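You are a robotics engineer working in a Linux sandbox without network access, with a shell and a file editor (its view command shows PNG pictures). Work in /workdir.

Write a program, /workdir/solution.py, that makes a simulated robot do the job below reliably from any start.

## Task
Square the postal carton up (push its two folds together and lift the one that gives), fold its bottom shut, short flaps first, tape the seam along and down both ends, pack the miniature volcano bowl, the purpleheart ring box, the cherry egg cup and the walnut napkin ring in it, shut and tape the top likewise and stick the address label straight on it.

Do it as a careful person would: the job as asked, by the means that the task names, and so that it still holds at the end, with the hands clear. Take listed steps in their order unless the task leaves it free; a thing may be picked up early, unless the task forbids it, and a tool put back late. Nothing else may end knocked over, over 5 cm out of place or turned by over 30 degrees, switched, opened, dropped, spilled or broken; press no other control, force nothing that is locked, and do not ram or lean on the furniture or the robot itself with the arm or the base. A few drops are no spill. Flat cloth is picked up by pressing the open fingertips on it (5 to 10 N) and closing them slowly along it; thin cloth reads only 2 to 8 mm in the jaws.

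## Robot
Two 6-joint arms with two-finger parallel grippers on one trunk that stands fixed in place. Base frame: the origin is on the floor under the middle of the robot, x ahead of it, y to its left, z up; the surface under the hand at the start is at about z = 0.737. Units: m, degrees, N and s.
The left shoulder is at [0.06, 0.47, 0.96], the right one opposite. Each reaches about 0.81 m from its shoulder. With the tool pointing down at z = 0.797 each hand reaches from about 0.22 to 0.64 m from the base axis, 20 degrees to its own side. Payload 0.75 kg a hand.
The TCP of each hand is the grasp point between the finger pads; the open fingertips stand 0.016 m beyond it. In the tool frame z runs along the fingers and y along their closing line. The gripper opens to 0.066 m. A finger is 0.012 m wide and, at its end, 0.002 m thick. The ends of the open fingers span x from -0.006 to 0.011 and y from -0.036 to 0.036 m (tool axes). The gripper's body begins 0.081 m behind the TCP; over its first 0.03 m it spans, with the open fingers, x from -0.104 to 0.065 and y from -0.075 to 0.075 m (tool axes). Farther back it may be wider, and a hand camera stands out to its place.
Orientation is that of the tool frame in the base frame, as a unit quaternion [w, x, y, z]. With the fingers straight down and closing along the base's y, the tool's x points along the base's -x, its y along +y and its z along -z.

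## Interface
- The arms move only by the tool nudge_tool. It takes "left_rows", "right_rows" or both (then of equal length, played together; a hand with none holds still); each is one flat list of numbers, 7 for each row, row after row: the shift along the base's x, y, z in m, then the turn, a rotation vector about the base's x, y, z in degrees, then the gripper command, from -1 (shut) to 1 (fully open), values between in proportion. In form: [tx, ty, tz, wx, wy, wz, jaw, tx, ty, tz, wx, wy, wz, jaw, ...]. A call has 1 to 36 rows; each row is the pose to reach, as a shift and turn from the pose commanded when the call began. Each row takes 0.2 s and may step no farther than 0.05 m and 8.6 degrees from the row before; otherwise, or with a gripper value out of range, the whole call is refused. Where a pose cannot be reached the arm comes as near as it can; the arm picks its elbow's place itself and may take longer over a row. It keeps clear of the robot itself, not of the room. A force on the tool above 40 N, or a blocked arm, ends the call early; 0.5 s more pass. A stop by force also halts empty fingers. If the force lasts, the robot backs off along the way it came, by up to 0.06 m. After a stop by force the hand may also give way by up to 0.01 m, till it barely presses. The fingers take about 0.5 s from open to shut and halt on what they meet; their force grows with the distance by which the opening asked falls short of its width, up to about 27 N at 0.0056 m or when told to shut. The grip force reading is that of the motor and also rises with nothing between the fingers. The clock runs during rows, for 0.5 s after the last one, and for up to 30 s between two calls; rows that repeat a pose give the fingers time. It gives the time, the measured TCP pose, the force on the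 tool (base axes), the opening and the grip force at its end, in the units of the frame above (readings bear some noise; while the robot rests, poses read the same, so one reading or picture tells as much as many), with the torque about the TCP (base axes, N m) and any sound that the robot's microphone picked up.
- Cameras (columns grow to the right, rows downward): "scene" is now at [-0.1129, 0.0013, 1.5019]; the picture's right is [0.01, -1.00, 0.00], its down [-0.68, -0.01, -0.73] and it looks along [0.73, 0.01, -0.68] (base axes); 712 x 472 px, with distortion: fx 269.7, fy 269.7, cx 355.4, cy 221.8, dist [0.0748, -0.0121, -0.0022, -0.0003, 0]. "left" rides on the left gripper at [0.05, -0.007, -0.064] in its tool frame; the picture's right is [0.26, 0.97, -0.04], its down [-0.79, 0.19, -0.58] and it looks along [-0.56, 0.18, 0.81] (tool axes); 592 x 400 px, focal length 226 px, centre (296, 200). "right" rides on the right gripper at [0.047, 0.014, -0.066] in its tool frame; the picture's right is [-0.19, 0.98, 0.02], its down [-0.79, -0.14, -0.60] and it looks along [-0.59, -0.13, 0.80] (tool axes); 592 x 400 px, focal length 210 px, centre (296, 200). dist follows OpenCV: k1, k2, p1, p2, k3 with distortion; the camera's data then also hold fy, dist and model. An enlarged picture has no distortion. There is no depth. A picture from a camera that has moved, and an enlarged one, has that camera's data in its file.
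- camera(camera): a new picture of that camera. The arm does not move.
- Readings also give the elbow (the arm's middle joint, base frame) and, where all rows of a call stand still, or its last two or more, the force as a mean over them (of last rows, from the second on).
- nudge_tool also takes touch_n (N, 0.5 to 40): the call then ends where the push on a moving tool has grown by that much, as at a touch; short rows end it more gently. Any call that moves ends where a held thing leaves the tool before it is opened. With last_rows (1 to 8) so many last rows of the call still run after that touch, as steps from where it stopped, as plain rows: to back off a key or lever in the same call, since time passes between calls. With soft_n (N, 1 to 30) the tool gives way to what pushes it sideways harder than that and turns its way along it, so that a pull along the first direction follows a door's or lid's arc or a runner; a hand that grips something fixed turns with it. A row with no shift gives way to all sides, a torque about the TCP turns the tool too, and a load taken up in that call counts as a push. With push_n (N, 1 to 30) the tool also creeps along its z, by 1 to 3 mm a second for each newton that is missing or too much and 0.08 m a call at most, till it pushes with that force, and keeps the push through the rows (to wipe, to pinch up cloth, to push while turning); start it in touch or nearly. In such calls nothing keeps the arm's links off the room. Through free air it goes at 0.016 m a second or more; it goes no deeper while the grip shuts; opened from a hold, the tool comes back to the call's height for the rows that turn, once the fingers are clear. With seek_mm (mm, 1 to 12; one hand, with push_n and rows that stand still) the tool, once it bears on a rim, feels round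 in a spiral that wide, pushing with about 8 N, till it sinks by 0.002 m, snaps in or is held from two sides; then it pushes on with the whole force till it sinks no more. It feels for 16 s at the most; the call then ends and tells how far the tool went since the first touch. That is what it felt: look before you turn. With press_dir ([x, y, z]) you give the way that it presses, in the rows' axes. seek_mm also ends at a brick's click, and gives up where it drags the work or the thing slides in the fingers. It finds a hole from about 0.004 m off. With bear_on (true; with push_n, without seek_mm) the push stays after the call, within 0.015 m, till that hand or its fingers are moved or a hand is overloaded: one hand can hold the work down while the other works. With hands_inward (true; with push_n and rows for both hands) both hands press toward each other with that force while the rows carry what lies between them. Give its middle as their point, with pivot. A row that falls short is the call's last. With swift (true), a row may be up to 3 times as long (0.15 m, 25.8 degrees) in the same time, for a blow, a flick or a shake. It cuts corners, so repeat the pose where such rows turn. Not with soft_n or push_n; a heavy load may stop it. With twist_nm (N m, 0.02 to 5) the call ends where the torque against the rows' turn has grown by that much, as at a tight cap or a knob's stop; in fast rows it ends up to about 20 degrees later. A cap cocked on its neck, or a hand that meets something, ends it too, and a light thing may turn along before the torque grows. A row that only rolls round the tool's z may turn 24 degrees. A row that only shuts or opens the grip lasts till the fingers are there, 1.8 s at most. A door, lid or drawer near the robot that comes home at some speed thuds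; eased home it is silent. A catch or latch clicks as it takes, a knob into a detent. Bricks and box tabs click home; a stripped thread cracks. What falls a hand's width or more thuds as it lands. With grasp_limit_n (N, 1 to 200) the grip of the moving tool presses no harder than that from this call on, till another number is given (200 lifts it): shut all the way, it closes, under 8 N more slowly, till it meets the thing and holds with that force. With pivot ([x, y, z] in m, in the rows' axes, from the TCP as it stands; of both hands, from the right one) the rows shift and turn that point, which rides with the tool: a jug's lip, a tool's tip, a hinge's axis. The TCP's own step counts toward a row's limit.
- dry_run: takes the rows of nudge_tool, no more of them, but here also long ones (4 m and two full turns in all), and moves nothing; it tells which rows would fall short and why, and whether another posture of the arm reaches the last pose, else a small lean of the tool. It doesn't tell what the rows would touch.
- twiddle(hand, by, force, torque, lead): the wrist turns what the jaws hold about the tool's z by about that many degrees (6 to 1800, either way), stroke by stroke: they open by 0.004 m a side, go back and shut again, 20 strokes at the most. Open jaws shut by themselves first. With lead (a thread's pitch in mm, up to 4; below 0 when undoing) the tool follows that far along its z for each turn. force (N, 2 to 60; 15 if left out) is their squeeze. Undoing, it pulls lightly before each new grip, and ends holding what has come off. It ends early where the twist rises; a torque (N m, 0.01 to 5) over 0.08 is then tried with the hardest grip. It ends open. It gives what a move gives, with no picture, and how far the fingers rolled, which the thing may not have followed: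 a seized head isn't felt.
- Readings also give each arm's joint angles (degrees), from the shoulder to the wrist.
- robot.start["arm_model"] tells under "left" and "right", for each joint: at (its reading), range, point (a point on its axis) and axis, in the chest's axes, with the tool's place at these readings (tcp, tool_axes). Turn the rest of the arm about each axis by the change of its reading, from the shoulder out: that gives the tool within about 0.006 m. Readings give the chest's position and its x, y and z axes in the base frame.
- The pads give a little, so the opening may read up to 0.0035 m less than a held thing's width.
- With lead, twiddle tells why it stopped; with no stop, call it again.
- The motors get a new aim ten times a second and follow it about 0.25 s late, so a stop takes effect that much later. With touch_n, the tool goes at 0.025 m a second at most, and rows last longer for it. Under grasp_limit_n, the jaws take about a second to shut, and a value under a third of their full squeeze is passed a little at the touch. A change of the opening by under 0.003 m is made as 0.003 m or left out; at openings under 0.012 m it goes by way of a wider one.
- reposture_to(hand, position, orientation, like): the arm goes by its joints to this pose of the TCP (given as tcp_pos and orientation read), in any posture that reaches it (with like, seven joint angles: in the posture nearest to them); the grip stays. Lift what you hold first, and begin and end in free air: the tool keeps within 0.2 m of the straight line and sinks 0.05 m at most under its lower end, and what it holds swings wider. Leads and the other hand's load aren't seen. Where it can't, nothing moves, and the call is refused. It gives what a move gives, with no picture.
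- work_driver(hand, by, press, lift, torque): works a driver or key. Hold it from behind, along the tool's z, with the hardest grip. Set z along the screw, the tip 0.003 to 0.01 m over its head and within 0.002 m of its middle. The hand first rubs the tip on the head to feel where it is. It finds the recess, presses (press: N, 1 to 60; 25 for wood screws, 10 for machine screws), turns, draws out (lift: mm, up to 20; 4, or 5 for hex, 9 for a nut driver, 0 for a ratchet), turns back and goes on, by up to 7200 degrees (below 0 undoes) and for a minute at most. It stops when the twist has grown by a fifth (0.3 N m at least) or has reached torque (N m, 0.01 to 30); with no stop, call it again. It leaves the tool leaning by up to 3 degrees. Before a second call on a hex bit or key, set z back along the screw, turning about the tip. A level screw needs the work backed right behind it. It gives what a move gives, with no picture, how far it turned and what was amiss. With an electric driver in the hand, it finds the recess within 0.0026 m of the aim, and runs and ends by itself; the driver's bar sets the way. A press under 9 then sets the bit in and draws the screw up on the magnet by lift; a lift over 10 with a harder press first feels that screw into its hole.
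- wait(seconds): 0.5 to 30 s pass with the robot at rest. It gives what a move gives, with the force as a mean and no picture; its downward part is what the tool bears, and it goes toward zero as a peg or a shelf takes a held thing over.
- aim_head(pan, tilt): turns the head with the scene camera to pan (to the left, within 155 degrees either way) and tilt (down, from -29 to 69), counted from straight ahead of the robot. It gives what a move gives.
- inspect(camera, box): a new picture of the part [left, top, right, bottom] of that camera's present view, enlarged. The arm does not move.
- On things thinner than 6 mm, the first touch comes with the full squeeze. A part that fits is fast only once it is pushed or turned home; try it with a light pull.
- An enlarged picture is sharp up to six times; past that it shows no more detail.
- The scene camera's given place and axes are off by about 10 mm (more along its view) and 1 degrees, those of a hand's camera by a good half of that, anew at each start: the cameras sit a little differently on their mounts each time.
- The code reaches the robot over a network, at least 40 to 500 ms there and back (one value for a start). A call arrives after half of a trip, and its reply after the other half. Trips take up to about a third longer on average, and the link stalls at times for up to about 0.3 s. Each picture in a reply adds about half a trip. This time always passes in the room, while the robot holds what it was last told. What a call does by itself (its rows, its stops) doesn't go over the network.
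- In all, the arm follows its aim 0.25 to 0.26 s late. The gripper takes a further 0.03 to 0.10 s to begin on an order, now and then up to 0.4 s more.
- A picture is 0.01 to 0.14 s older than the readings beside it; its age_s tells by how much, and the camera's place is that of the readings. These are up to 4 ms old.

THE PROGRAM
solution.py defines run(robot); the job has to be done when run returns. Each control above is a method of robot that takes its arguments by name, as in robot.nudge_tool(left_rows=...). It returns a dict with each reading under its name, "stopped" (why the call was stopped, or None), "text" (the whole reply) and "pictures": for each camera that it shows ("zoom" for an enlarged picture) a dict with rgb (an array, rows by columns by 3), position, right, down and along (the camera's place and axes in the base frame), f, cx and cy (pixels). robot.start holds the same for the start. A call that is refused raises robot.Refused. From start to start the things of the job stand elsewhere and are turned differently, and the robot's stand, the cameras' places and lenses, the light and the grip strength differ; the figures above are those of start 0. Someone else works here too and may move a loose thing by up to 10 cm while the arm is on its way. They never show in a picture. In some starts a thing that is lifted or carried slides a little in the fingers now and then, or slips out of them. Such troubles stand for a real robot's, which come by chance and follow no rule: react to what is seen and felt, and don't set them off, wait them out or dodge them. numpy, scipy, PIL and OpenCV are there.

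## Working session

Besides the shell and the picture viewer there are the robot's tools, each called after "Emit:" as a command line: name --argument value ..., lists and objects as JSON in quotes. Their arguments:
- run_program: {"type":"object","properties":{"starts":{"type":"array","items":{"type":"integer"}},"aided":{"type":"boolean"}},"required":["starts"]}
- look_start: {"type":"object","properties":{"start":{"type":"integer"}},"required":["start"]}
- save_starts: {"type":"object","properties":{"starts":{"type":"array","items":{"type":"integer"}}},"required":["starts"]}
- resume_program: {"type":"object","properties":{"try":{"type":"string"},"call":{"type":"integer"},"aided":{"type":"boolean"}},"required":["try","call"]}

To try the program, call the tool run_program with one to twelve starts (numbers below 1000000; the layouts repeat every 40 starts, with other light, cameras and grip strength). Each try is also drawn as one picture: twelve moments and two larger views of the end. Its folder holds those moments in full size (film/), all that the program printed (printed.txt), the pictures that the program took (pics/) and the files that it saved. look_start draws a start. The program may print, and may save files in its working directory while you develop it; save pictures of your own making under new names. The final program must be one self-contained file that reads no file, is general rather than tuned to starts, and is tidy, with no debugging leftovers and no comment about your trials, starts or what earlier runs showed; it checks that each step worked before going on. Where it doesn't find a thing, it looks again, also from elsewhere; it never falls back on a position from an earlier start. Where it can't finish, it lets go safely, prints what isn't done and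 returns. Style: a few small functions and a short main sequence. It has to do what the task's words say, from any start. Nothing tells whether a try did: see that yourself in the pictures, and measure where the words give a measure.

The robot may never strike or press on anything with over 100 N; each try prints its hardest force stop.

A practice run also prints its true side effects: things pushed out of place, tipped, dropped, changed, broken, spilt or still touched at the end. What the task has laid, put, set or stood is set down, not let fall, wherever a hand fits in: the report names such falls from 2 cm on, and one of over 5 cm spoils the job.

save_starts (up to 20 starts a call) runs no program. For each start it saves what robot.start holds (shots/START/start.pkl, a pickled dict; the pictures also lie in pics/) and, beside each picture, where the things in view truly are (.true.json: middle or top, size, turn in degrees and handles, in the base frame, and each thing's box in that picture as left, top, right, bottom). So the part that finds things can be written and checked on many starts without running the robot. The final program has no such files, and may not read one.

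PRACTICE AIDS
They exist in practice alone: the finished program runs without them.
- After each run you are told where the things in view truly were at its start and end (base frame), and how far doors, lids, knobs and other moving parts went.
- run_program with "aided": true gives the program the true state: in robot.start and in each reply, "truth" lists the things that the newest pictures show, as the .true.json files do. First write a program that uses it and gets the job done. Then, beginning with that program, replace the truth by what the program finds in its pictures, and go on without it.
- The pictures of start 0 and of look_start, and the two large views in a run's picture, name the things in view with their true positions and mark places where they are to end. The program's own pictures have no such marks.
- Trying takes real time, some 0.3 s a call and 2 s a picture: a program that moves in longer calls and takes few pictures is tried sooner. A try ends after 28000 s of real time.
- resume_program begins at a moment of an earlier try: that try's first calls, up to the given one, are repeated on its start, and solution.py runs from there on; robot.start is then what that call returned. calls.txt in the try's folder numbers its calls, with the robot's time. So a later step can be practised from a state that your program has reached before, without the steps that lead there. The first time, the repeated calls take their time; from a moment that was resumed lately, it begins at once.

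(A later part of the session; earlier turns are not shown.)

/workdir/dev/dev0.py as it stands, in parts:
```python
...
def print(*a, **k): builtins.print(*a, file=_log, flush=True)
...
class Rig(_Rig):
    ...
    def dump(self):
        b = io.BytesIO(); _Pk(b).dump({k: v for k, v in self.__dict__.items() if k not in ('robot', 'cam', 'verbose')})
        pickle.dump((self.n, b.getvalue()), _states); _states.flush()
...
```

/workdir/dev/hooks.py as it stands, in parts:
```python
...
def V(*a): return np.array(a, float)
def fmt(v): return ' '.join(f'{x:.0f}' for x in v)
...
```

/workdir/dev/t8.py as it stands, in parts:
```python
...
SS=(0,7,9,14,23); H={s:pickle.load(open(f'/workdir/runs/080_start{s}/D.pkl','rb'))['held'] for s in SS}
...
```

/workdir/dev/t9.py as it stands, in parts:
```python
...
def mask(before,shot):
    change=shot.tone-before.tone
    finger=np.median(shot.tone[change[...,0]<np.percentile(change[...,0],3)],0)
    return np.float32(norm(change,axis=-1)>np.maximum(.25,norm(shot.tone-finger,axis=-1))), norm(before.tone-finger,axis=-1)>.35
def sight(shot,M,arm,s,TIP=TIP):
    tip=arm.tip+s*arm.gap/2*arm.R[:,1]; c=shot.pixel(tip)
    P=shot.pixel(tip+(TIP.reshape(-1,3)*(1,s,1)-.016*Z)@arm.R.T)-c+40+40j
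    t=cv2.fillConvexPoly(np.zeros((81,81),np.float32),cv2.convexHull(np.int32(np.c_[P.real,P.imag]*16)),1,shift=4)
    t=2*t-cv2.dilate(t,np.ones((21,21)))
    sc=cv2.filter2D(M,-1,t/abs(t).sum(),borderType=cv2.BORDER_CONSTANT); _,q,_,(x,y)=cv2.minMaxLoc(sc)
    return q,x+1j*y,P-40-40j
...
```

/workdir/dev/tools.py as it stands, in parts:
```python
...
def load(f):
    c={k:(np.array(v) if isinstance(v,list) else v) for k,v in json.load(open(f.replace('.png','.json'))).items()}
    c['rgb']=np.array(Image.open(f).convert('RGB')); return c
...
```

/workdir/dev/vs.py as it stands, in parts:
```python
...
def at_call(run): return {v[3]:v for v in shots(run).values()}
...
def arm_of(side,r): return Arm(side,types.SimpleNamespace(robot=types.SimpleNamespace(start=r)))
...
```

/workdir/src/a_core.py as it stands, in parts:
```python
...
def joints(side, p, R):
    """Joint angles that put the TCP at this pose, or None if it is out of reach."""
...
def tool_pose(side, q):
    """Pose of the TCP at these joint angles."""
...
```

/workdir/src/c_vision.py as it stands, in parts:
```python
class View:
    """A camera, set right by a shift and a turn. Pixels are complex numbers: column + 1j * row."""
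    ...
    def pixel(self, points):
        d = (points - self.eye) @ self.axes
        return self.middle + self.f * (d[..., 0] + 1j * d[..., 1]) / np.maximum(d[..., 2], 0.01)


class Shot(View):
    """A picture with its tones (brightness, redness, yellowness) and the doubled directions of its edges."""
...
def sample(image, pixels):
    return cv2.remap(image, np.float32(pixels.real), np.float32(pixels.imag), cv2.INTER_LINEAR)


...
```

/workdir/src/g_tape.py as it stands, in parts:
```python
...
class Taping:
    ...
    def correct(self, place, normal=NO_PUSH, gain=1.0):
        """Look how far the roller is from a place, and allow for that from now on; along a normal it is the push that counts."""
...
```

```bash
cd /workdir && cat src/g_tape.py src/h_label.py src/i_job.py
```

```text
ROLLER, NOSE, GRIP = np.array([[0.141, -0.05, 0.029], [0.153, -0.05, 0], [-0.05, -0.017, 0.023]])
GUN = Tool(np.array([0.142, 0.036, 0.136]), np.array([0.085, -0.02, 0.085]), 4.4)
DROOP = turn((4, 1, 2.5), -4.8) @ turn(Y, -48) @ turn(X, 180)
HELD = Pose(GUN.tip - DROOP @ ROLLER, DROOP)


def on_gun(gun, droop, slip=0.0):
    """The right hand on the handle of the tape gun, which has its nose on the table and droops by an angle."""
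    return Pose(gun.p + gun.R @ (NOSE + turn(Y, droop) @ (GRIP - slip * X - NOSE)), tool_axes(-Z, gun.R[:, 0]), SHUT)


def wrist_within(pose, sign):
    """The pose with the wrist rolled one way round, and short of its stop."""
    q = joints("right", pose.p, pose.R)
    if q is None:
        raise Failed("the tape gun is out of reach")
    sign = sign or np.sign(q[6])
    q[6] = sign * min(sign * q[6] % 360, 173)
    return pose._replace(R=tool_pose("right", q)[1]), sign


def gun_way(gun, slip=0.0):
    """The hand lifts the handle, and the gun droops in the fingers until the handle rests against the hand."""
    sign = wrist_within(on_gun(gun, 0), 0)[1]
    way = [wrist_within(on_gun(gun, droop, slip), sign)[0] for droop in (0, 12, 24, 36, 48)]
    return way + [above(way[-1], 0.04), above(way[0], 0.3)]


def take_gun(g):
    gun = g.see("tape gun").pose
    if norm(gun.p - g.gun_home.p) > 0.04:
        g.gun_home = gun
    way, arm = gun_way(gun), g.right
    g.approach("tape gun", right=above(way[0], 0.15)._replace(jaw=OPEN))
    arm.move(above(way[0], 0.045)._replace(jaw=0.6), free=True)
    arm.move(way[0]._replace(jaw=0.6), way[0], step=0.012, hold=3, grasp_limit_n=10)
    check_grip(arm, "tape gun", 0.012)
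    arm.tool = GUN
    arm.move(*way[1:6], step=0.015, hold=5)
    arm.move(*way[5:], step=0.02, grasp_limit_n=200)
    g.swing(*PARK)


def put_gun(g):
    way, arm = gun_way(g.gun_home, 0.012)[::-1], g.right
    arm.move(PARK[1]._replace(jaw=SHUT))
    arm.swing(way[0])
    arm.move(*way[1:3], step=0.02)
    arm.tool = FINGERS
    arm.move(*way[3:], step=0.012, grasp_limit_n=10)
    arm.move(way[-1]._replace(jaw=0.6), hold=2, grasp_limit_n=200)
    arm.move(above(arm.goal, 0.15))
    note(g, 'gun back', 'tape gun')  # dbg


def on_lid(box, along, across, force=0.0):
    """Both left fingers on the shut flaps, so far toward the robot and to the right."""
    return tip_at(box.lid - along * box.seam - across * box.left + 0.006 * Z, tool_axes(slope(-box.left, -30), -Z), 0.6, -force * Z)


def hold_flaps(g):
    """Lay the left fingers across both long flaps, at the near end of the seam."""
    on = partial(on_lid, g.carton, 0.065)
    g.left.swing(above(on(0.03), 0.085))
    g.left.move(above(on(0.03), 0.06), free=True)
    g.left.move(above(on(0.03), 0.035), on(0.014, 8), on(0.014, 12), step=0.008)
    thing = g.look_closely("carton", [as_thing(g.carton._replace(flaps=4 * [88]), g.table)])[1]
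    seen(g, 'carton', thing, 0)  # dbg
    if min(as_carton(thing).flaps[::2]) < 72:
        raise Failed("the long flaps did not stay down")
    g.hoped, g.carton = [g.carton], as_carton(thing)._replace(flaps=4 * [90])


def hold_box(g):
    """Move the left fingers to the left flap, clear of the tape."""
    on = partial(on_lid, g.carton, 0.015, -0.056)
    g.left.move(above(g.left.goal, 0.02), above(on(), 0.018), step=0.015, free=True)
    g.left.move(on(), on(13), step=0.008)


class Taping:
    """Steers the roller of the held gun by sight. Places are (toward the robot, right, up) from the middle of the lid."""

    def __init__(self, g):
        self.g, self.arm, self.held, self.fix, self.error = g, g.right, HELD, np.zeros(3), np.zeros(6)
        match, error = fit(g.look(corners(self.model(*self.error)), 0.05), self.model, self.error, (0.005, 0.005, 0.005, 8, 8, 8), (16, 8, 4, 2, 1))
        gun = self.gun(error)
        self.held = Pose((gun.p - self.arm.p) @ self.arm.R, self.arm.R.T @ gun.R)
        note_gun(self, match, error)  # dbg
        if match < 0.15 or norm(error[3:]) > 16:
            raise Failed("the tape gun hangs askew")

    def gun(self, error):
        R = Rot.from_rotvec(np.radians(error[3:])).as_matrix() @ self.arm.R
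        return Pose(self.arm.p + error[:3] + R @ self.held.p, R @ self.held.R)

    def model(self, *error):
        return placed(rigid_shape("tape gun"), self.gun(error))

    def sight(self):
        """Look where the box is, and at which place the roller."""
        g, box = self.g, as_thing(self.g.carton, self.g.table)
        shot = g.look(corners([*self.model(*self.error), *box.parts[::3]]), 0.025)
        match, self.error = best_of(fit(shot, self.model, guess, (0.003, 0.003, 0.003, 4, 4, 4), hiders=[corners(box.parts)])
                                    for guess in (self.error, np.zeros(6)))
        x, y, yaw = fit(shot, lambda *place: box.model(*place, *box.place[3:]), box.place[:3], (0.002, 0.002, 1), (4, 2, 1), self.model(*self.error))[1]
        g.carton, gun = g.carton._replace(centre=np.array([x, y, g.carton.centre[2]]), yaw=yaw), self.gun(self.error)
        note_gun(self, match, self.error)  # dbg
        check_grip(self.arm, "tape gun", 0.012)
        return (gun.p + gun.R @ ROLLER - g.carton.lid) @ axes(-g.carton.seam)

    def pose(self, place, tilt, push=NO_PUSH):
        B = axes(-self.g.carton.seam)
        R = B @ turn(Y, tilt) @ np.column_stack([-Z, -X, Y]) @ turn(Y, max(0, tilt - 10) / 12) @ self.held.R.T
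        return Pose(self.g.carton.lid + B @ (place + self.fix) - R @ (self.held.p + self.held.R @ ROLLER), R, SHUT, B @ push)

    def go(self, *steps, step=0.006):
        self.arm.move(*(self.pose(*s) for s in steps), step=step)

    def correct(self, place, normal=NO_PUSH, gain=1.0):
        """Look how far the roller is from a place, and allow for that from now on; along a normal it is the push that counts."""
        arm, miss = self.arm, self.sight() - place
        lag = (arm.p - arm.goal.p + (arm.R - arm.goal.R) @ GUN.tip) @ axes(-self.g.carton.seam)
        self.fix += gain * (normal * ((lag + miss) @ normal) - miss)
        log('miss', fmt(miss * 1000), 'lag', fmt(lag * 1000), 'fix', fmt(self.fix * 1000))  # dbg
        if np.abs(self.fix).max() > 0.06:
            raise Failed("the tape gun does not follow the seam")
        return miss

    def set_on(self, place, tilt, normal, force):
        """Press the roller on the box at a place, with its middle on the seam."""
        for _ in range(3):
            self.go((place + 0.014 * normal, tilt), step=0.015)
            if norm(self.correct(place + 0.014 * normal) / (2, 1, 2)) < 0.004:
                break
        for last in (False, False, True):
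            self.go((place + 0.008 * normal, tilt), (place, tilt), (place, tilt, -force * normal))
            if abs(self.correct(place, normal)[1]) < 0.005 or last:
                break
            self.arm.move(shifted(self.arm.goal, axes(-self.g.carton.seam) @ normal * 0.012)._replace(push=NO_PUSH))

    def roll(self, start, end, tilt, normal, force, stride):
        push = force * (0.3 * unit(end - start) - normal)
        for place in np.linspace(start, end, int(np.ceil(norm(end - start) / stride)) + 1)[1:]:
            pose = self.pose(place, tilt, push)
            self.arm.move(self.arm.goal._replace(push=pose.push), pose, step=0.005)
            self.correct(place, normal, 0.7)


def tape(g):
    """Hold the long flaps down, roll tape up the far end, along the seam and down the near end, and cut it there."""
    def at(along, height):
        return np.array([along, 0, height])
    take_gun(g)
    t, end = Taping(g), LONG / 2 + BOARD + 0.012
    hold_flaps(g)
    t.go((at(-0.14, 0.01) + 0.14 * Y, 6), (at(-0.145, -0.02), 6), step=0.02)
    t.set_on(at(-end, -0.052), 6, -X, 4.5)
    t.roll(at(-end, -0.052), at(-end, -0.006), 6, -X, 4.5, 0.02)
    t.go((at(-end - 0.01, 0), 6), (at(-end - 0.01, 0.026), 6))
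    t.set_on(at(-0.1, 0.012), 6, Z, 9)
    t.roll(at(-0.1, 0.012), at(-0.01, 0.012), 3, Z, 9, 0.026)
    hold_box(g)
    t.correct(at(-0.01, 0.012), Z)
    t.roll(at(-0.01, 0.012), at(0.1, 0.012), 6, Z, 9, 0.03)
    t.go((at(0.1, 0.026), 15), (at(0.105, 0.028), 62), (at(end + 0.014, 0.026), 62), step=0.012)
    t.set_on(at(end, -0.01), 62, X, 6)
    t.roll(at(end, -0.01), at(end, -0.056), 62, X, 6, 0.02)
    t.go((at(end, -0.056), 44, -3 * X), (at(end - 0.005, -0.056), 33, -3 * X))
    t.go((at(0.16, -0.05), 30), (at(0.16, 0.08), 30), step=0.015)
    g.left.move(above(g.left.goal))
    put_gun(g)


def covered(shot, box, start, end, slack):
    """Whether a strip that is yellower than the card runs all the way between two places of the box, give or take some sideways."""
    line = box.lid + np.linspace(start, end, 12) @ [box.seam, Z]

    def yellow(*offsets):
        return sample(shot.tone, shot.pixel(line[:, None] + np.outer(offsets, box.left)))[..., 2].mean(1)
    marks = max((yellow(c - 0.014, c - 0.008, c + 0.008, c + 0.014) - yellow(c - 0.045, c - 0.035, c + 0.035, c + 0.045)
                 for c in np.linspace(-slack, slack, 9)), key=np.mean)
    log('  covered', fmt(marks * 100))  # dbg
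    return np.sort(marks)[1] > 0.15


def taped(g):
    """Look at the seam and the near end with the head, and at the far end with the right hand's camera."""
    box, end = g.carton, LONG / 2 + BOARD
    shot = g.look(corners(g.things["carton"].parts[::3]), 0.02)
    if not (covered(shot, box, (0.098, 0), (-0.098, 0), 0.005) & covered(shot, box, (-end, -0.008), (-end, -0.045), 0.005)):
        return False
    side = heading(box.yaw - 35)
    g.right.swing(Pose(box.lid + end * box.seam + 0.055 * side + 0.04 * Z, tool_axes(slope(box.left, -78), side), OPEN))
    shot = g.look(box.lid + end * box.seam - 0.03 * Z, 0.09, "right")
    g.swing(*PARK)
    return covered(shot, box, (end, -0.018), (end, -0.036), 0.02)


NIP, BESIDE = 0.014, 0.032


def on_label(label, yaw, pitch, jaw, back=0.0):
    """The left fingers, one over the other, at the near edge of the label, or so far back from there."""
    along = label.R @ heading(yaw)
    return tip_at(label.p - (LABEL[0] / 2 - NIP) * label.R[:, 0] - back * along, tool_axes(slope(along, -pitch), np.cross(along, Z)), jaw)


def label_place(box):
    return Pose(box.lid + BESIDE * box.left + 0.001 * Z, axes(box.seam))


def see_label(g, length):
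    """The match and the pose of the label, of which so long a part, from its far edge on, lies on the lid."""
    box, place = g.carton, label_place(g.carton)
    guess = Thing(lambda: [block((LABEL[0] - length) / 2 * X, np.diag([length, *LABEL[1:]]))], place.p[2], (*place.p[:2], box.yaw), (0.008, 0.008, 5))
    shot = g.look(place.p, 0.1)
    shot.keep_white()
    match, found = fit(shot, guess.model, guess.place, guess.spread, (16, 8, 4, 2, 1))
    seen(g, 'label', guess._replace(place=found), match)  # dbg
    return match, guess._replace(place=found).pose


def take_label(g):
    """Pinch the label where it stands out from the feeder and peel it off; gives the angle at which the hand holds it."""
    label, solids = above(g.see("label feeder").pose, FEEDER), g.solids("label feeder")

    def mark(yaw):
        poses = on_label(label, yaw, 18, -0.2, 0.05), on_label(label, yaw, 18, -0.2)
        return min(0.8, ease(g.left, poses, solids), ease(g.left, [on_label(label_place(g.carton), yaw, 27, SHUT)])) - abs(yaw) / 100
    yaw = max(range(-25, 26, 5), key=mark)
    log('  label yaw', yaw, round(mark(yaw), 2))  # dbg
    on = partial(on_label, label, yaw, 18)
    g.approach("label feeder", above(on(-0.2, 0.05), 0.1))
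    g.left.move(above(on(-0.2, 0.05), 0.004), above(on(-0.2, 0.025), 0.004), step=0.02, free=True)
    g.left.move(above(on(-0.2), 0.004), above(on(SHUT), 0.006), step=0.008, hold=3)
    note(g, 'pinch', 'label')  # dbg
    g.left.move(*(above(on(SHUT, 0.3 * up), up) for up in (0.01, 0.1)), step=0.006)
    note(g, 'lifted', 'label')  # dbg
    return yaw


def dab(g, label, along, force, up=0.0):
    return tip_at(label.p + along * label.R[:, 0] + up * Z, tool_axes(-Z, -g.carton.seam), 0.2, -force * Z)


def stick_label(g):
    """Lay the label beside the seam, set it straight by sight, pin it with the right hand and press it on all along."""
    yaw, place = take_label(g), label_place(g.carton)
    on = partial(on_label, place, yaw)
    g.left.move(above(on(18, SHUT), 0.1), step=0.02, free=True)
    g.left.move(above(on(18, SHUT), 0.04), above(on(22, SHUT), 0.02), step=0.006)
    for _ in range(4):
        match, label = see_label(g, 0.06)
        if match < 0.2:
            raise Failed("the label is not in the hand")
        if norm(label.p - place.p) < 0.004 and norm(rotvec(label.R @ place.R.T)) < 1.5:
            break
        on = partial(on_label, moved(on.args[0], place.R @ label.R.T, label.p, place.p), yaw)
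        g.left.move(above(on(22, SHUT), 0.035), above(on(22, SHUT), 0.02), step=0.004)
    g.left.move(above(on(27, SHUT), 0.009), step=0.004)
    g.right.swing(dab(g, label, 0.04, 0, 0.15))
    g.right.move(dab(g, label, 0.04, 0, 0.02), free=True)
    g.right.move(dab(g, label, 0.04, 0), dab(g, label, 0.04, 7), step=0.006)
    note(g, 'pinned', 'label')  # dbg
    g.left.move(g.left.goal._replace(jaw=-0.8), hold=2)
    g.left.move(above(on(27, -0.8, 0.04), 0.011), step=0.004)
    g.left.move(above(shifted(on(27, -0.8, 0.06), 0.14 * g.carton.left)))
    for along in np.linspace(0.049, -0.049, 7):
        g.right.move(above(g.right.goal, 0.012), dab(g, label, along, 0, 0.012), dab(g, label, along, 0), dab(g, label, along, 7), step=0.006, hold=2)
    g.right.move(above(g.right.goal))


def labelled(g):
    match, label = see_label(g, LABEL[0])
    return match > 0.3 and abs(label.R[:, 0] @ g.carton.left) < 0.09


def let_go(g):
    """Put down what the hands hold and take them clear."""
    trouble = Failed, g.robot.Refused
    if g.right.tool.weight and g.right.gap > 0.012:
        with suppress(*trouble):
            g.right.move(above(g.right.goal, np.clip(1.1 - g.right.p[2], 0.04, 0.12)), step=0.015)
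            put_gun(g)
    for arm in g.arms:
        arm.tool = FINGERS
        with suppress(*trouble):
            if arm.goal.jaw == SHUT and arm.gap > 0.001:
                feel_down(arm, 0.25)
            arm.move(Pose(arm.p, arm.R, min(OPEN, (arm.gap + 0.012) / 0.033 - 1)), hold=2, grasp_limit_n=200)
            arm.move(above(arm.goal, np.clip(1 - arm.p[2], 0.04, 0.2)), step=0.015)


def until(g, step, done):
    """Take a step, and again as long as a look shows that it is not done."""
    reason = "it did not work"
    for g.attempt in range(6):
        g.hoped = []
        begin(g, step)  # dbg
        try:
            step(g)
        except (Failed, g.robot.Refused) as trouble:
            reason = trouble
            note(g, f'FAILED {trouble} @{traceback.extract_tb(trouble.__traceback__)[1].lineno}')  # dbg
            let_go(g)
        see_carton(g, *g.hoped, g.carton)
        if done(g):
            return
    raise Failed(reason)


def shutting(end):
    return [(f"folding the short {end} flaps", fold_short_flaps, lambda g: min(g.carton.flaps[1::2]) > 82),
            (f"folding the long {end} flaps", fold_long_flaps, lambda g: min(g.carton.flaps[::2]) > 35),
            (f"taping the {end}", tape, taped)]


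JOB = [("squaring the carton up", square_up, lambda g: g.carton.angle > 75),
       ("standing it on end", stand, lambda g: g.carton.upright),
       *shutting("bottom"),
       ("turning it over", tip_over, lambda g: g.carton.upright and g.carton.base),
       ("spreading the top flaps", spread_flaps, lambda g: max(g.carton.flaps[::2]) < -6),
       *((f"packing thing {k}", pack_one, lambda g, k=k: len(unpacked(g)) <= 4 - k) for k in (1, 2, 3, 4)),
       *shutting("top"),
       ("sticking the label on", stick_label, labelled)]


def run(robot):
    g, to_do = Worker(robot), list(JOB)
    try:
        survey(g)
        while to_do:
            until(g, *to_do[0][1:])
            del to_do[0]
        print("The carton is packed, taped and labelled.")
    except (Failed, robot.Refused) as trouble:
        let_go(g)
        print(f"Stopped, as {trouble}. Not done: " + "; ".join(name for name, _, _ in to_do))
```

```bash
cd /workdir && cat dev/x1.py; echo ------; cat dev/t9.py; echo ------; cat dev/t8.py; echo -----; cat dev/vs.py; echo -----; cat dev/hooks.py; cat dev/b.sh
```

```text
def rand_poses(g, arm, n, seed, jaw, visible):
    rng = np.random.default_rng(seed); out = []
    lo, hi = ((.28, -.12, .88), (.52, .25, .97)) if arm.side == 'left' else ((.28, -.42, .88), (.52, .1, .97))
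    while len(out) < n:
        p = rng.uniform(lo, hi); d = slope(heading(bearing(p - (.06, .47 * SIDE[arm.side], 0)) + rng.uniform(-75, 75)), -rng.uniform(10, 100))
        P = tip_at(p, turn(d, rng.uniform(-110, 110)) @ tool_axes(d, -Z - .5 * X), jaw)
        if ease(arm, [P], [TABLE._replace(top=.855), TABLE_BACK]) < .6: continue
        if visible:
            ok = norm(np.cross(d, unit(g.head.eye - p))) > .6
            for s in (1, -1):
                t = p + s * .033 * P.R[:, 1]; c, r = balls(P); far = norm(c - t, axis=1) > .06; ray = unit(g.head.eye - t)
                ok &= (norm(np.cross(c - t, ray), axis=1) - r)[far].min() > .022
            if not ok: continue
        out.append(P)
    order = [out.pop(0)]
    while out: order.append(out.pop(int(np.argmin([norm(o.R - order[-1].R) + 3 * norm(o.p - order[-1].p) for o in out]))))
    return order
def run(robot):
    g = Worker(robot); D = dict(tips=[], held=[])
    try:
        g.swing(*PARK)
        P = {a: rand_poses(g, a, 12, 1, OPEN, True) for a in g.arms}
        g.look(V(.45, -.15, .74), .25); g.look(V(.42, .15, .74), .18); g.look(V(.5, -.42, .74), .16); pickle.dump(g.truth, open('truth.pkl', 'wb'))
        T = g.table = g.truth['postal carton']['foot_top_z'][0]
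        for a in g.arms:
            B = [(g.look(p.p, .065), g.n)[1] for p in P[a]]
            for p, b in zip(P[a], B): a.swing(p); g.look(p.p, .065); D['tips'].append((a.side, b, g.n, a.way.copy()))
            g.swing(*PARK)
        for a in g.arms:
            g.look(V(.4, .12, .74), .2); c = V(*g.truth[CASE]['centre'][:2], T); item = Solid(c, X, (0, 0), .023, T + .04)
            others = [Solid(V(*g.truth[n]['centre']), X, (0, 0), .027, T + .04) for n in ITEMS if n != CASE]
            grip = max(grips(item, -15 if a is g.left else -25), key=lambda p: ease(a, [p, above(p)], others) - norm(p.R - DOWN) / 20)
            a.swing(above(grip, .14)); a.move(above(grip, .045), free=True); a.move(grip, grip._replace(jaw=SHUT), step=.012, hold=3, grasp_limit_n=20); a.move(above(a.goal, .15))
            for p in rand_poses(g, a, 36, 2, SHUT, False):
                a.swing(p); g.call('camera', camera=a.side); t = g.truth[CASE]
                if t['n'] == g.n: D['held'].append((a.side, a.p, a.R, a.q, a.way.copy(), dict(t), a.gap))
            place = moved(grip, np.eye(3), c, V(.4, -.06, T + .014)) if a is g.left else above(grip, .014)
            a.swing(above(place, .14)._replace(jaw=SHUT)); put(a, CASE, place, .1); g.swing(*PARK); T += .012
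    except Exception: log(traceback.format_exc()[-400:])
    pickle.dump(D, open('D.pkl', 'wb'))
------
from t8 import *
TIP=V([(-5,0,16),(5,0,16),(5,2,16),(-5,2,16)],[(-13,0,-10),(13,0,-10),(13,13,-10),(-13,13,-10)])/1000
def mask(before,shot):
    change=shot.tone-before.tone
    finger=np.median(shot.tone[change[...,0]<np.percentile(change[...,0],3)],0)
    return np.float32(norm(change,axis=-1)>np.maximum(.25,norm(shot.tone-finger,axis=-1))), norm(before.tone-finger,axis=-1)>.35
def sight(shot,M,arm,s,TIP=TIP):
    tip=arm.tip+s*arm.gap/2*arm.R[:,1]; c=shot.pixel(tip)
    P=shot.pixel(tip+(TIP.reshape(-1,3)*(1,s,1)-.016*Z)@arm.R.T)-c+40+40j
    t=cv2.fillConvexPoly(np.zeros((81,81),np.float32),cv2.convexHull(np.int32(np.c_[P.real,P.imag]*16)),1,shift=4)
    t=2*t-cv2.dilate(t,np.ones((21,21)))
    sc=cv2.filter2D(M,-1,t/abs(t).sum(),borderType=cv2.BORDER_CONSTANT); _,q,_,(x,y)=cv2.minMaxLoc(sc)
    return q,x+1j*y,P-40-40j
if __name__=='__main__':
  ims=[]; out={}; raw=[]
  for s in SS:
    S=at_call(f'080_start{s}'); out[s]=[]
    for side,b,n,way in pickle.load(open(f'/workdir/runs/080_start{s}/D.pkl','rb'))['tips']:
        before,shot=(Shot(load(S[k][0]),np.zeros(6)) for k in(b,n)); arm=arm_of(side,S[n][2]); m,known=mask(before,shot); M=(2*m-1)*known
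        for k in (1,-1):
            q,p,P=sight(shot,M,arm,k); v=View(load(S[n][0]),np.zeros(6)); out[s].append((side,arm.p,arm.R,k*arm.gap/2,q,p,v.__dict__))
            if s==9:
                im=(shot.rgb*2.).clip(0,255).astype(np.uint8); im[m>0,2]=130; Q=P+p; cv2.polylines(im,[cv2.convexHull(np.int32(np.c_[Q.real,Q.imag].round()))],True,(255,255,0)); ims.append(cv2.putText(cv2.getRectSubPix(im,(115,115),(p.real,p.imag)),f'{q:.2f}',(0,10),0,.4,(255,255,255)))
  pickle.dump(out,open('/tmp/tips.pkl','wb')); tile(ims,12)
------
from vs import *
J6=[0,1,3,4,5,6]
def jac(side,q,pt):
    p0,R0=tool_pose(side,q); return np.array([(p+R@pt-p0-R0@pt)/.01 for p,R in (tool_pose(side,q+.01*e) for e in np.eye(7))]).T
def grav(side,q):
    # lever of hand mass and forearm mass about each joint
    return np.degrees(jac(side,q,-.11*Z)[2]),np.degrees(jac(side,q,V(-.02,0,-.11))[2])
SS=(0,7,9,14,23); H={s:pickle.load(open(f'/workdir/runs/080_start{s}/D.pkl','rb'))['held'] for s in SS}
if __name__=='__main__':
  for s in SS:
    A=dict(tool=[],off=[],sag=[],sgn=[],way=[],base=[]); y=[]
    for side,p,R,q,way,t,gp in H[s]:
        J=jac(side,q,.005*Z)[:,J6]*1000; L=grav(side,q)[1][J6]; y.append((V(*t['centre'])-p)*1000)
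        A['tool'].append(R); A['off'].append(J[:,:5]); A['sag'].append(-(J*L)[:,1:5]); A['sgn'].append(-(J*np.tanh(L/.01))[:,3:5]); A['way'].append((J*way[J6])[:,:5]); A['base'].append(np.eye(3))
    y=np.concatenate(y); print('start',s,len(H[s]))
    for keys in (['tool'],['tool','off'],['tool','off','sag'],['tool','off','sgn'],['tool','off','sag','sgn','way','base']):
        M=np.hstack([np.vstack(A[k]) for k in keys]); x=np.linalg.solve(M.T@M+.05*np.eye(M.shape[1]),M.T@y); r=y-M@x; print('  ',keys[-1],f'{r.std():.2f}',fmt(x,1))
-----
import os,glob,sys
sys.path.insert(0,'/workdir/dev'); os.makedirs('/tmp/vs',exist_ok=True); os.chdir('/tmp/vs')
exec(''.join(open(f).read() for f in sorted(glob.glob('/workdir/src/?_*.py'))+['/workdir/dev/hooks.py']))
from data import shots as _shots
from tools import load,save
def shots(run): return {k:(F,{_name(t['name']):t for t in tr.values()},r,n) for k,(F,tr,r,n) in _shots(run).items()}
def at_call(run): return {v[3]:v for v in shots(run).values()}
src=open('/workdir/dev/vt.py').read(); exec(src[src.index('def fmt'):src.index('N={')])
def arm_of(side,r): return Arm(side,types.SimpleNamespace(robot=types.SimpleNamespace(start=r)))
def state(run,n=10**9):
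    global _G
    f=open(f'/workdir/runs/{run}/states.pkl','rb'); S={}
    while True:
        try: k,b=pickle.load(f); S[k]=b
        except EOFError: break
    _G=g=_Worker.__new__(_Worker); g.__dict__.update(_Un(io.BytesIO(S[max([k for k in S if k<=n] or [min(S)])])).load()); return g
-----

import io, json, pickle, traceback, types, time
_calls = open('calls.pkl', 'wb'); _log = open('log.txt', 'w'); _states = open('states.pkl', 'wb')
np.set_printoptions(precision=4, suppress=True, linewidth=200)
STATE = None; STOP = 99; NOTES = True
def log(*a, **k): print(*a, file=_log, flush=True, **k)
def V(*a): return np.array(a, float)
def fmt(v): return ' '.join(f'{x:.0f}' for x in v)
class _Pk(pickle.Pickler):
    def persistent_id(self, o):
        if isinstance(o, Rig): return '_G'
        return o.__name__ if isinstance(o, (type, types.FunctionType)) and globals().get(o.__name__) is o else None
class _Un(pickle.Unpickler):
    def persistent_load(self, k): return globals()[k]
def _name(n):
    for k in (*ITEMS, 'tape gun'):
        if n.endswith(k) and 'goal' not in n: return k
    return n.replace('postal carton ', '').replace('address ', '')
_Worker = Worker
class Worker(_Worker):
    def __init__(self, robot):
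        globals()['_G'] = self; self.truth = {}; self.n = 0; self.clock = 0
        if STATE: self.robot = robot; self.__dict__.update(_Un(io.BytesIO(STATE)).load())
        else: self.robot = robot; self.take(robot.start); super().__init__(robot)
        pickle.dump(dict({k: v for k, v in robot.start.items() if k != 'pictures'}, n=self.n if STATE else 0), open('start.pkl', 'wb'))
    def take(self, r):
        tr = r.get("truth") or []
        for t in (tr['things'] if isinstance(tr, dict) else tr): t['n'] = self.n; self.truth[_name(t['name'])] = t
    def call(self, name, **kw):
        self.n += 1
        try: r = super().call(name, **kw)
        except self.robot.Refused as e: log('  ! refused', self.n, name, str(e)[:150]); pickle.dump(('refused', kw, {}), _calls); raise
        self.take(r); self.clock = r.get('clock', self.clock)
        pickle.dump((name, kw, {k: v for k, v in r.items() if k != 'pictures'}), _calls); _calls.flush()
        if name not in ('inspect', 'camera'):
            extra = [l.split('; the commanded')[0][:130] for l in r['text'].split('\n') if l and not l.startswith(('left_', 'right_', 'left joints', 'right joints', 'chest', 'head', 'clock', 'stops so far'))]
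            for l in extra: log(f'<{l[7:]}>', end=' ') if l.startswith('heard') else log('  !', self.n, l)
        return r
    def play(self, poses, free, options):
        for a in poses:
            q = a.q; worst = 99; sing = 99
            for P in poses[a]:
                q2 = joints(a.side, P.p, P.R); worst = min(worst, margin(q2)); q = q if q2 is None else q2; sing = min(sing, abs(q[5]))
            if worst < 1 or sing < 8: log('  !! limit', self.n + 1, a.side, round(worst), 'sing', round(sing), fmt(q), where())
        return super().play(poses, free, options)
def where():
    return '/'.join(f'{f.name}:{f.lineno}' for f in traceback.extract_stack() if f.name not in ('<module>', 'run', 'until', 'move', 'swing', 'play', 'where', 'go', 'approach', 'nudge_tool', 'call'))[-40:]
def true_carton(g):
    T = {k: t for k, t in g.truth.items() if t['n'] == g.n}
    if 'postal carton' not in T: return None
    t = T['postal carton']; W = [T[k] for k in ('left wall', 'right wall', 'back wall') if k in T]
    c = (V(*t['centre']) + V(*T['back wall']['centre'])) / 2 if 'back wall' in T else None
    return c, t, (180 - W[0]['now'] if 'back' in W[0]['name'] else W[0]['now']) if W else -1, ' '.join(sorted(''.join(w[0] for w in k.split()[:2][::-1]) + f"{v['now']:.0f}" for k, v in T.items() if k.endswith('flap') and abs(v['now']) > 2))
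def seen(g, name, thing, match):
    s = f'  {g.n} {name} {match:.2f} {fmt(V(*thing.place[:2]) * 1000)} {fmt(thing.place[2:3] if name != "carton" else thing.place[2:])}'
    if name == 'carton':
        tc = true_carton(g)
        if tc: s += f" | e {fmt((thing.place[:2] - tc[0][:2]) * 1000) if tc[0] is not None else '?'} yaw {tc[1]['yaw']:.0f} tilt {tc[1]['tilt']} a {tc[2]:.0f} {tc[3]}"
    else:
        t = g.truth.get('label' if 'label' in name else name)
        if t and t['n'] == g.n: s += f" | e {fmt((V(*thing.place[:2]) - t['centre'][:2]) * 1000)} yaw {t.get('yaw', 0):.0f}" + (f" TILT {t['tilt']}" if t.get('tilt') else '')
        if name in ITEMS and match > .45 and (not t or t['n'] != g.n or norm(V(*thing.place[:2]) - t['centre'][:2]) < .004): return
    log(s)
def note(g, text, key='carton'):
    if not NOTES: return log(f'  {g.n} {text}')
    P = {'carton': V(.41, -.13, .84), 'label': g.left.tip}.get(key)
    if P is None: P = min((a.tip for a in g.arms), key=lambda p: p[2])
    g.look(P, .22 if key in ('carton', 'tape gun') else .12); s = ''
    if key == 'carton':
        tc = true_carton(g)
        if tc: s = f"{fmt(V(*tc[1]['centre']) * 1000)} yaw {tc[1]['yaw']:.0f} tilt {tc[1]['tilt']} a {tc[2]:.0f} {tc[3]}"
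    elif key in g.truth and g.truth[key]['n'] == g.n:
        t = g.truth[key]; s = f"{fmt(V(*t['centre']) * 1000)} yaw {t.get('yaw', 0):.0f} tilt {t.get('tilt')} z {fmt((V(*t['foot_top_z']) - g.table) * 1000)} tip {fmt((P - g.table * Z) * 1000)}"
    log(f'  {g.n} {text}:', s, *(f"| {a.side[0]} {fmt((a.p - a.goal.p) * 1000)} F {fmt(a.force)} g {a.gap * 1000:.0f}" for a, p in zip(g.arms, PARK) if norm(a.p - p.p) > .05))
def gun_true(g, guess):
    t = g.truth['tape gun']; c = V(*t['centre']); h = V(*t['handles'][0]) - c
    def res(w):
        R = Rot.from_rotvec(w).as_matrix() @ guess
        return np.r_[(R @ V(-.093, -.018, 0) - h) / .0006, (np.degrees(np.arccos(np.clip(R[2, 2], -1, 1))) - t['tilt']) / .4, (np.abs(R[2]) @ V(.307, .125, .058) - np.diff(t['foot_top_z'])) / .001, np.cross(R[:,1],g.right.R[:,1]) * 40]
    return c, Rot.from_rotvec(min((least_squares(res, g.right.R[:,1]*k + 1e-3) for k in (-.7,0,.7)),key=lambda r:r.cost).x).as_matrix() @ guess
def note_gun(t, match, error):
    g = t.g; gun = t.gun(t.error); r = gun.p + gun.R @ ROLLER; B = axes(-g.carton.seam); s = f'  {g.n} {match:.2f}'
    if error is not t.error: s += f' held {fmt((t.held.p + t.held.R @ ROLLER) * 1000)} rot {fmt(error[3:])}'
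    if g.truth.get('tape gun', {}).get('n') == g.n:
        c, G = gun_true(g, g.right.R @ HELD.R); true = c + G @ (ROLLER - .029 * Z); tc = true_carton(g); s += f' e {fmt((r - true) @ B * 1000)}'
        F = [v['centre'] for k, v in g.truth.items() if k.endswith('flap') and k.split()[0] in ('front', 'back') and v['centre'][2] > g.carton.lid[2] - .02 and v['n'] == g.n]
        if len(F) == 2 and error is t.error:
            lid = np.mean(F, 0) + .002 * Z; Bt = axes(-heading((tc[1]['yaw'] + 90) % 180 - 90)) if tc else B
            s += f' box {fmt((g.carton.lid - lid) @ B * 1000)} TRUE {fmt((true - lid) @ Bt * 1000)}'
    log(s, end=' ' if error is t.error else '\n')
def begin(g, step):
    log(f'== {g.k} {step.__name__} #{g.attempt} call {g.n} t {g.clock:.0f} cpu {time.process_time():.0f}')
    b = io.BytesIO(); _Pk(b).dump({k: v for k, v in g.__dict__.items() if k not in ('robot', 'truth')})
    pickle.dump((g.n, b.getvalue()), _states); _states.flush()
def run(robot):
    g = Worker(robot)
    try:
        if not STATE:
            survey(g); g.k = 0
            if 'postal carton' in g.truth: log('table e', round(1000 * (g.table - g.truth['postal carton']['foot_top_z'][0]), 1))
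        for g.k in range(g.k, min(STOP, len(JOB))): until(g, *JOB[g.k][1:])
        g.k += 1; begin(g, run); log('DONE')
    except Exception:
        log('ABORT', traceback.format_exc()[-350:]); let_go(g)
#!/bin/bash
# usage: b.sh [STOP] [RUN CALL]   (dev build)   |  b.sh final
cd /workdir
if [ "$1" == final ]; then cat src/?_*.py | grep -v '# dbg$' > solution.py
else cat src/?_*.py dev/hooks.py > solution.py; echo "STOP = ${1:-99}" >> solution.py
 [ -n "$2" ] && { dev/res.py $2 $3; cat dev/st.py >> solution.py; }
fi
python3 -m py_compile solution.py
```

```bash
cd /workdir/dev && cat > t10.py <<'E'
from t9 import *
import sys
def collect():
  raw={}
  for s in SS:
    S=at_call(f'080_start{s}'); raw[s]=[]
    for side,b,n,way in pickle.load(open(f'/workdir/runs/080_start{s}/D.pkl','rb'))['tips']:
        before,shot=(Shot(load(S[k][0]),np.zeros(6)) for k in(b,n)); arm=arm_of(side,S[n][2]); m,known=mask(before,shot); M=np.int8((2*m-1)*known)
        raw[s].append((side,arm.p,arm.R,arm.gap,M,View(load(S[n][0]),np.zeros(6)).__dict__))
  pickle.dump(raw,open('/tmp/raw.pkl','wb'))
if not os.path.exists('/tmp/raw.pkl'): collect()
RAW=pickle.load(open('/tmp/raw.pkl','rb'))
def view(d): v=View.__new__(View); v.__dict__.update(d); return v
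if __name__=='__main__':
  # carve the finger's shape: for voxels near the tip, the share of views in which the mask is on
  T=pickle.load(open('/tmp/tips.pkl','rb'))
  gx,gy,gz=np.arange(-25,25.1,1),np.arange(-10,25.1,1),np.arange(-40,24.1,2)
  G=np.stack(np.meshgrid(gx,gy,gz,indexing='ij'),-1)/1000
  for k0 in (0,1):
    acc=0;cnt=0
    for s in SS:
      for i,(side,p,R,gp,M,vd) in enumerate(RAW[s]):
        _,_,_,y,q,px,_=T[s][2*i+k0]; v=view(vd)
        if q<.85: continue
        tip=p+R@V(0,y,.016); P=v.pixel(p+(G*(1,np.sign(y),1)+V(0,y,0))@R.T)-v.pixel(tip)+px
        m=sample(np.float32(M),P.reshape(len(gx),-1)).reshape(P.shape); acc=acc+(m>0); cnt=cnt+(abs(m)>.3)
    O=acc/np.maximum(cnt,1)>.93; print('finger',k0,cnt.max(),M.shape,v.f)
    for j,z in enumerate(gz):
        if O[:,:,j].any() and (z>0 or j%2==0): a,b=np.nonzero(O[:,:,j]); print(z,'x',gx[a.min()],gx[a.max()],'y',gy[b.min()],gy[b.max()])
E
OMP_NUM_THREADS=1 python3 t10.py
```

```text
finger 0 61 (475, 712) 2539.0
-40.0 x -25.0 16.0 y 5.0 22.0
-36.0 x -25.0 17.0 y 3.0 21.0
-32.0 x -25.0 13.0 y 3.0 21.0
-28.0 x -25.0 18.0 y 2.0 20.0
-24.0 x -23.0 17.0 y 2.0 18.0
-20.0 x -21.0 16.0 y 2.0 17.0
-16.0 x -19.0 15.0 y 1.0 15.0
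-12.0 x -17.0 14.0 y 1.0 14.0
-8.0 x -15.0 14.0 y 0.0 13.0
-4.0 x -13.0 12.0 y 0.0 11.0
0.0 x -12.0 10.0 y 0.0 9.0
2.0 x -12.0 10.0 y 0.0 8.0
4.0 x -11.0 10.0 y 0.0 7.0
6.0 x -9.0 9.0 y 0.0 6.0
8.0 x -9.0 8.0 y 0.0 5.0
10.0 x -8.0 8.0 y 0.0 5.0
12.0 x -7.0 7.0 y 0.0 4.0
14.0 x -6.0 6.0 y 0.0 3.0
16.0 x -4.0 5.0 y 0.0 2.0
finger 1 79 (475, 712) 2539.0
-40.0 x -25.0 23.0 y 6.0 25.0
-36.0 x -25.0 22.0 y 6.0 23.0
-32.0 x -25.0 21.0 y 4.0 23.0
-28.0 x -24.0 20.0 y 4.0 22.0
-24.0 x -22.0 18.0 y 4.0 21.0
-20.0 x -19.0 17.0 y 3.0 20.0
-16.0 x -17.0 15.0 y 3.0 18.0
-12.0 x -16.0 14.0 y 2.0 16.0
-8.0 x -15.0 13.0 y 2.0 15.0
-4.0 x -13.0 11.0 y 1.0 12.0
0.0 x -12.0 10.0 y 1.0 11.0
2.0 x -11.0 10.0 y 1.0 9.0
4.0 x -10.0 9.0 y 1.0 9.0
6.0 x -10.0 8.0 y 1.0 7.0
8.0 x -8.0 8.0 y 0.0 7.0
10.0 x -8.0 7.0 y 0.0 6.0
12.0 x -7.0 6.0 y 0.0 4.0
14.0 x -6.0 6.0 y 0.0 3.0
16.0 x -5.0 5.0 y 0.0 2.0
```

```bash
cd /workdir/dev && cat > t11.py <<'E'
from t10 import *
def tmpl(w0,t0,w1,y0,t1,L): return V([(-w0,0,16),(w0,0,16),(w0,t0,16),(-w0,t0,16)],[(-w1,y0,16-L),(w1,y0,16-L),(w1,t1,16-L),(-w1,t1,16-L)])/1000
def sights(s,TIP):
    out=[]
    for side,p,R,gp,M,vd in RAW[s]:
        v=view(vd); arm=types.SimpleNamespace(tip=p+.016*R[:,2],R=R,gap=gp)
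        for k in (1,-1):
            q,px,_=sight(v,np.float32(M),arm,k,TIP)
            if q>.8: out.append((side,joints(side,p,R),V(0,k*gp/2,.016),v,px))
    return out
def solve(S,extra=False):
    def res(x):
        d=[]
        for side,q,t,v,px in S:
            e=x[6:16] if side=='left' else x[16:26]
            p,R=tool_pose(side,q+e[:7]); tt=t+(x[26:29]*(1,np.sign(t[1]),1)/1000 if extra else 0)
            d.append((v.correct(x[:6]/1000).pixel(p+R@tt+e[7:]/1000)-px)/v.f/.001)
        d=np.array(d); pr=np.r_[8,8,8,15,15,15,2*[.7,.7,1,1,2,2,2,4,4,3],3,3,3]
        return np.r_[d.real,d.imag,x/pr]
    r=least_squares(res,np.zeros(29),loss='soft_l1'); r=least_squares(res,r.x,loss='cauchy',f_scale=2); return r.x,np.abs(r.fun[:2*len(S)])
def truth_left(s):
    A=[];y=[]
    for side,p,R,q,way,t,gp in H[s]:
        A.append(np.c_[R,jac(side,q,.005*Z)*1000,np.eye(3)]); y.append((V(*t['centre'])-p)*1000)
    A=np.vstack(A); y=np.concatenate(y); return np.linalg.solve(A.T@A+np.diag([.01]*3+[.1]*6+[100]+[.03]*3),A.T@y)[3:]
def check(s,x):
    e=truth_left(s); D=[];D0=[]
    for side,p,R,q,way,t,gp in H[s]:
        D.append((tool_pose(side,q+x[6:13])[0]-tool_pose(side,q+e[:7])[0])*1000+x[13:16]-e[7:]); D0.append((tool_pose(side,q)[0]-tool_pose(side,q+e[:7])[0])*1000-e[7:])
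    return np.mean(D,0),np.std(D,0),np.mean(D0,0),np.std(D0,0),e
if __name__=='__main__':
  for par in ((5,2,13,0,13,26),(5.5,2,12,1,10,26)):
    print(par)
    for s in SS:
        S=sights(s,tmpl(*par)); x,r=solve(S,True); m,sd,m0,sd0,e=check(s,x)
        print(s,len(S),f'med {np.median(r):.2f} p90 {np.percentile(r,90):.2f} tip',fmt(x[26:],1),'cam',fmt(x[:6],0),'| err',fmt(m,1),'+-',fmt(sd,1),'was',fmt(m0,1),'+-',fmt(sd0,1)); print('   L',fmt(x[6:16],1),' true',fmt(e,1),' R',fmt(x[16:26],1))
E
OMP_NUM_THREADS=1 timeout 550 python3 t11.py
```

```text
(5, 2, 13, 0, 13, 26)
0 38 med 0.62 p90 3.39 tip 3.1 0.3 0.3 cam 6 2 -3 -10 5 8 | err 1.1 -1.1 1.5 +- 0.4 0.4 0.5 was 1.0 1.2 -0.3 +- 0.4 0.5 0.5
   L 0.2 0.1 -0.0 -0.3 -0.6 0.0 3.0 0.3 -0.8 1.2  true 0.1 0.1 0.0 -0.2 -0.3 -0.0 0.0 -1.3 -0.1 0.0  R 0.6 0.2 -0.0 -0.3 -2.3 -0.4 1.9 -1.7 0.3 -0.9
7 36 med 0.65 p90 4.30 tip 3.2 -0.1 -0.6 cam -10 15 18 4 -3 -16 | err 3.2 -0.9 -0.2 +- 0.5 0.4 0.8 was 3.2 3.3 0.6 +- 3.3 2.9 2.4
   L 0.2 -0.4 -0.0 0.8 -0.3 -2.5 -1.6 -1.6 -1.1 -0.2  true 0.1 0.1 -0.0 0.4 -0.1 -2.3 -0.0 -5.3 0.4 2.4  R -0.4 -0.2 0.0 -0.0 1.2 0.5 -1.7 4.3 -1.0 -0.9
9 36 med 0.69 p90 19.48 tip 3.1 0.4 1.7 cam 2 4 5 2 -8 5 | err 8.1 6.7 -1.1 +- 1.2 0.7 0.7 was 7.9 10.5 2.8 +- 6.4 6.2 5.9
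   L 0.9 0.0 -0.0 0.7 -4.3 -3.1 2.4 -2.5 0.4 0.3  true 1.3 0.3 -0.0 0.4 -3.9 -3.0 0.0 -7.9 -3.0 2.4  R -0.5 -0.4 0.0 -0.0 2.9 -2.6 -3.7 2.0 -1.5 -0.9
14 36 med 0.55 p90 2.89 tip 3.4 0.2 0.1 cam 3 -6 2 3 8 -4 | err 2.1 2.9 4.1 +- 0.5 0.7 0.7 was 0.7 -0.3 -0.8 +- 1.3 1.2 1.5
   L -0.3 -0.3 -0.0 -0.3 0.8 -0.6 1.7 -1.3 4.8 0.4  true -0.2 0.0 0.0 0.0 0.9 -0.4 -0.0 -1.8 0.9 1.0  R -1.3 -0.7 -0.0 0.3 4.3 -1.1 0.1 0.5 -2.4 -0.7
23 40 med 0.53 p90 2.34 tip 3.5 0.2 0.1 cam 9 -2 -15 7 -12 13 | err 3.9 1.6 6.8 +- 0.3 0.5 0.8 was 0.7 0.7 -2.1 +- 1.1 0.8 1.2
   L -0.3 -0.8 -0.0 -0.2 0.2 -0.6 -1.6 -0.1 1.7 0.5  true -0.2 -0.3 -0.0 -0.1 0.4 -0.5 -0.0 -2.4 0.3 -0.8  R -0.4 -0.6 0.0 -0.7 1.5 -1.2 -1.0 -1.7 -1.1 0.6
(5.5, 2, 12, 1, 10, 26)
0 37 med 0.47 p90 1.23 tip 3.1 0.4 0.3 cam 3 -0 -1 -7 -0 10 | err 2.4 -0.5 2.5 +- 0.2 0.2 0.3 was 1.0 1.2 -0.3 +- 0.4 0.5 0.5
   L 0.2 -0.1 0.0 -0.3 -0.4 -0.0 3.8 1.1 -0.4 0.5  true 0.1 0.1 0.0 -0.2 -0.3 -0.0 0.0 -1.3 -0.1 0.0  R 0.6 -0.0 -0.0 -0.4 -2.2 -0.3 1.4 -1.8 0.4 -0.3
7 36 med 0.66 p90 2.06 tip 2.9 0.1 -0.8 cam -10 16 19 1 -3 -15 | err 3.1 -1.2 -0.8 +- 0.3 0.3 0.4 was 3.2 3.3 0.6 +- 3.3 2.9 2.4
   L 0.2 -0.2 -0.0 0.6 -0.3 -2.3 -2.5 -1.7 -1.0 0.2  true 0.1 0.1 -0.0 0.4 -0.1 -2.3 -0.0 -5.3 0.4 2.4  R -0.5 -0.1 -0.0 -0.2 1.3 0.7 -2.2 4.5 -1.0 -1.4
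9 34 med 0.46 p90 3.44 tip 3.1 0.3 0.7 cam 0 4 2 1 -11 5 | err 7.0 4.9 -1.7 +- 0.8 0.3 0.4 was 7.9 10.5 2.8 +- 6.4 6.2 5.9
   L 1.0 0.1 -0.0 0.7 -4.0 -3.0 3.3 -2.5 -0.7 -0.0  true 1.3 0.3 -0.0 0.4 -3.9 -3.0 0.0 -7.9 -3.0 2.4  R -0.7 -0.1 -0.0 0.0 2.9 -2.3 -4.6 2.4 -0.3 -0.3
14 37 med 0.62 p90 1.97 tip 3.2 0.4 0.6 cam 1 -4 0 0 6 -4 | err 2.5 3.3 2.3 +- 0.4 0.4 0.4 was 0.7 -0.3 -0.8 +- 1.3 1.2 1.5
   L -0.4 -0.2 -0.0 -0.0 0.8 -0.5 2.0 -0.9 3.3 0.9  true -0.2 0.0 0.0 0.0 0.9 -0.4 -0.0 -1.8 0.9 1.0  R -1.3 -0.7 -0.0 0.3 4.2 -1.0 0.1 0.5 -2.0 -1.0
23 41 med 0.39 p90 2.07 tip 3.0 0.4 -0.2 cam 8 -2 -15 7 -14 14 | err 3.1 1.2 6.9 +- 0.2 0.4 0.6 was 0.7 0.7 -2.1 +- 1.1 0.8 1.2
   L -0.2 -0.7 -0.0 -0.3 0.3 -0.5 -2.2 -0.1 1.7 1.4  true -0.2 -0.3 -0.0 -0.1 0.4 -0.5 -0.0 -2.4 0.3 -0.8  R -0.4 -0.7 0.0 -0.7 1.5 -1.0 -1.2 -1.6 -1.0 -0.2
```

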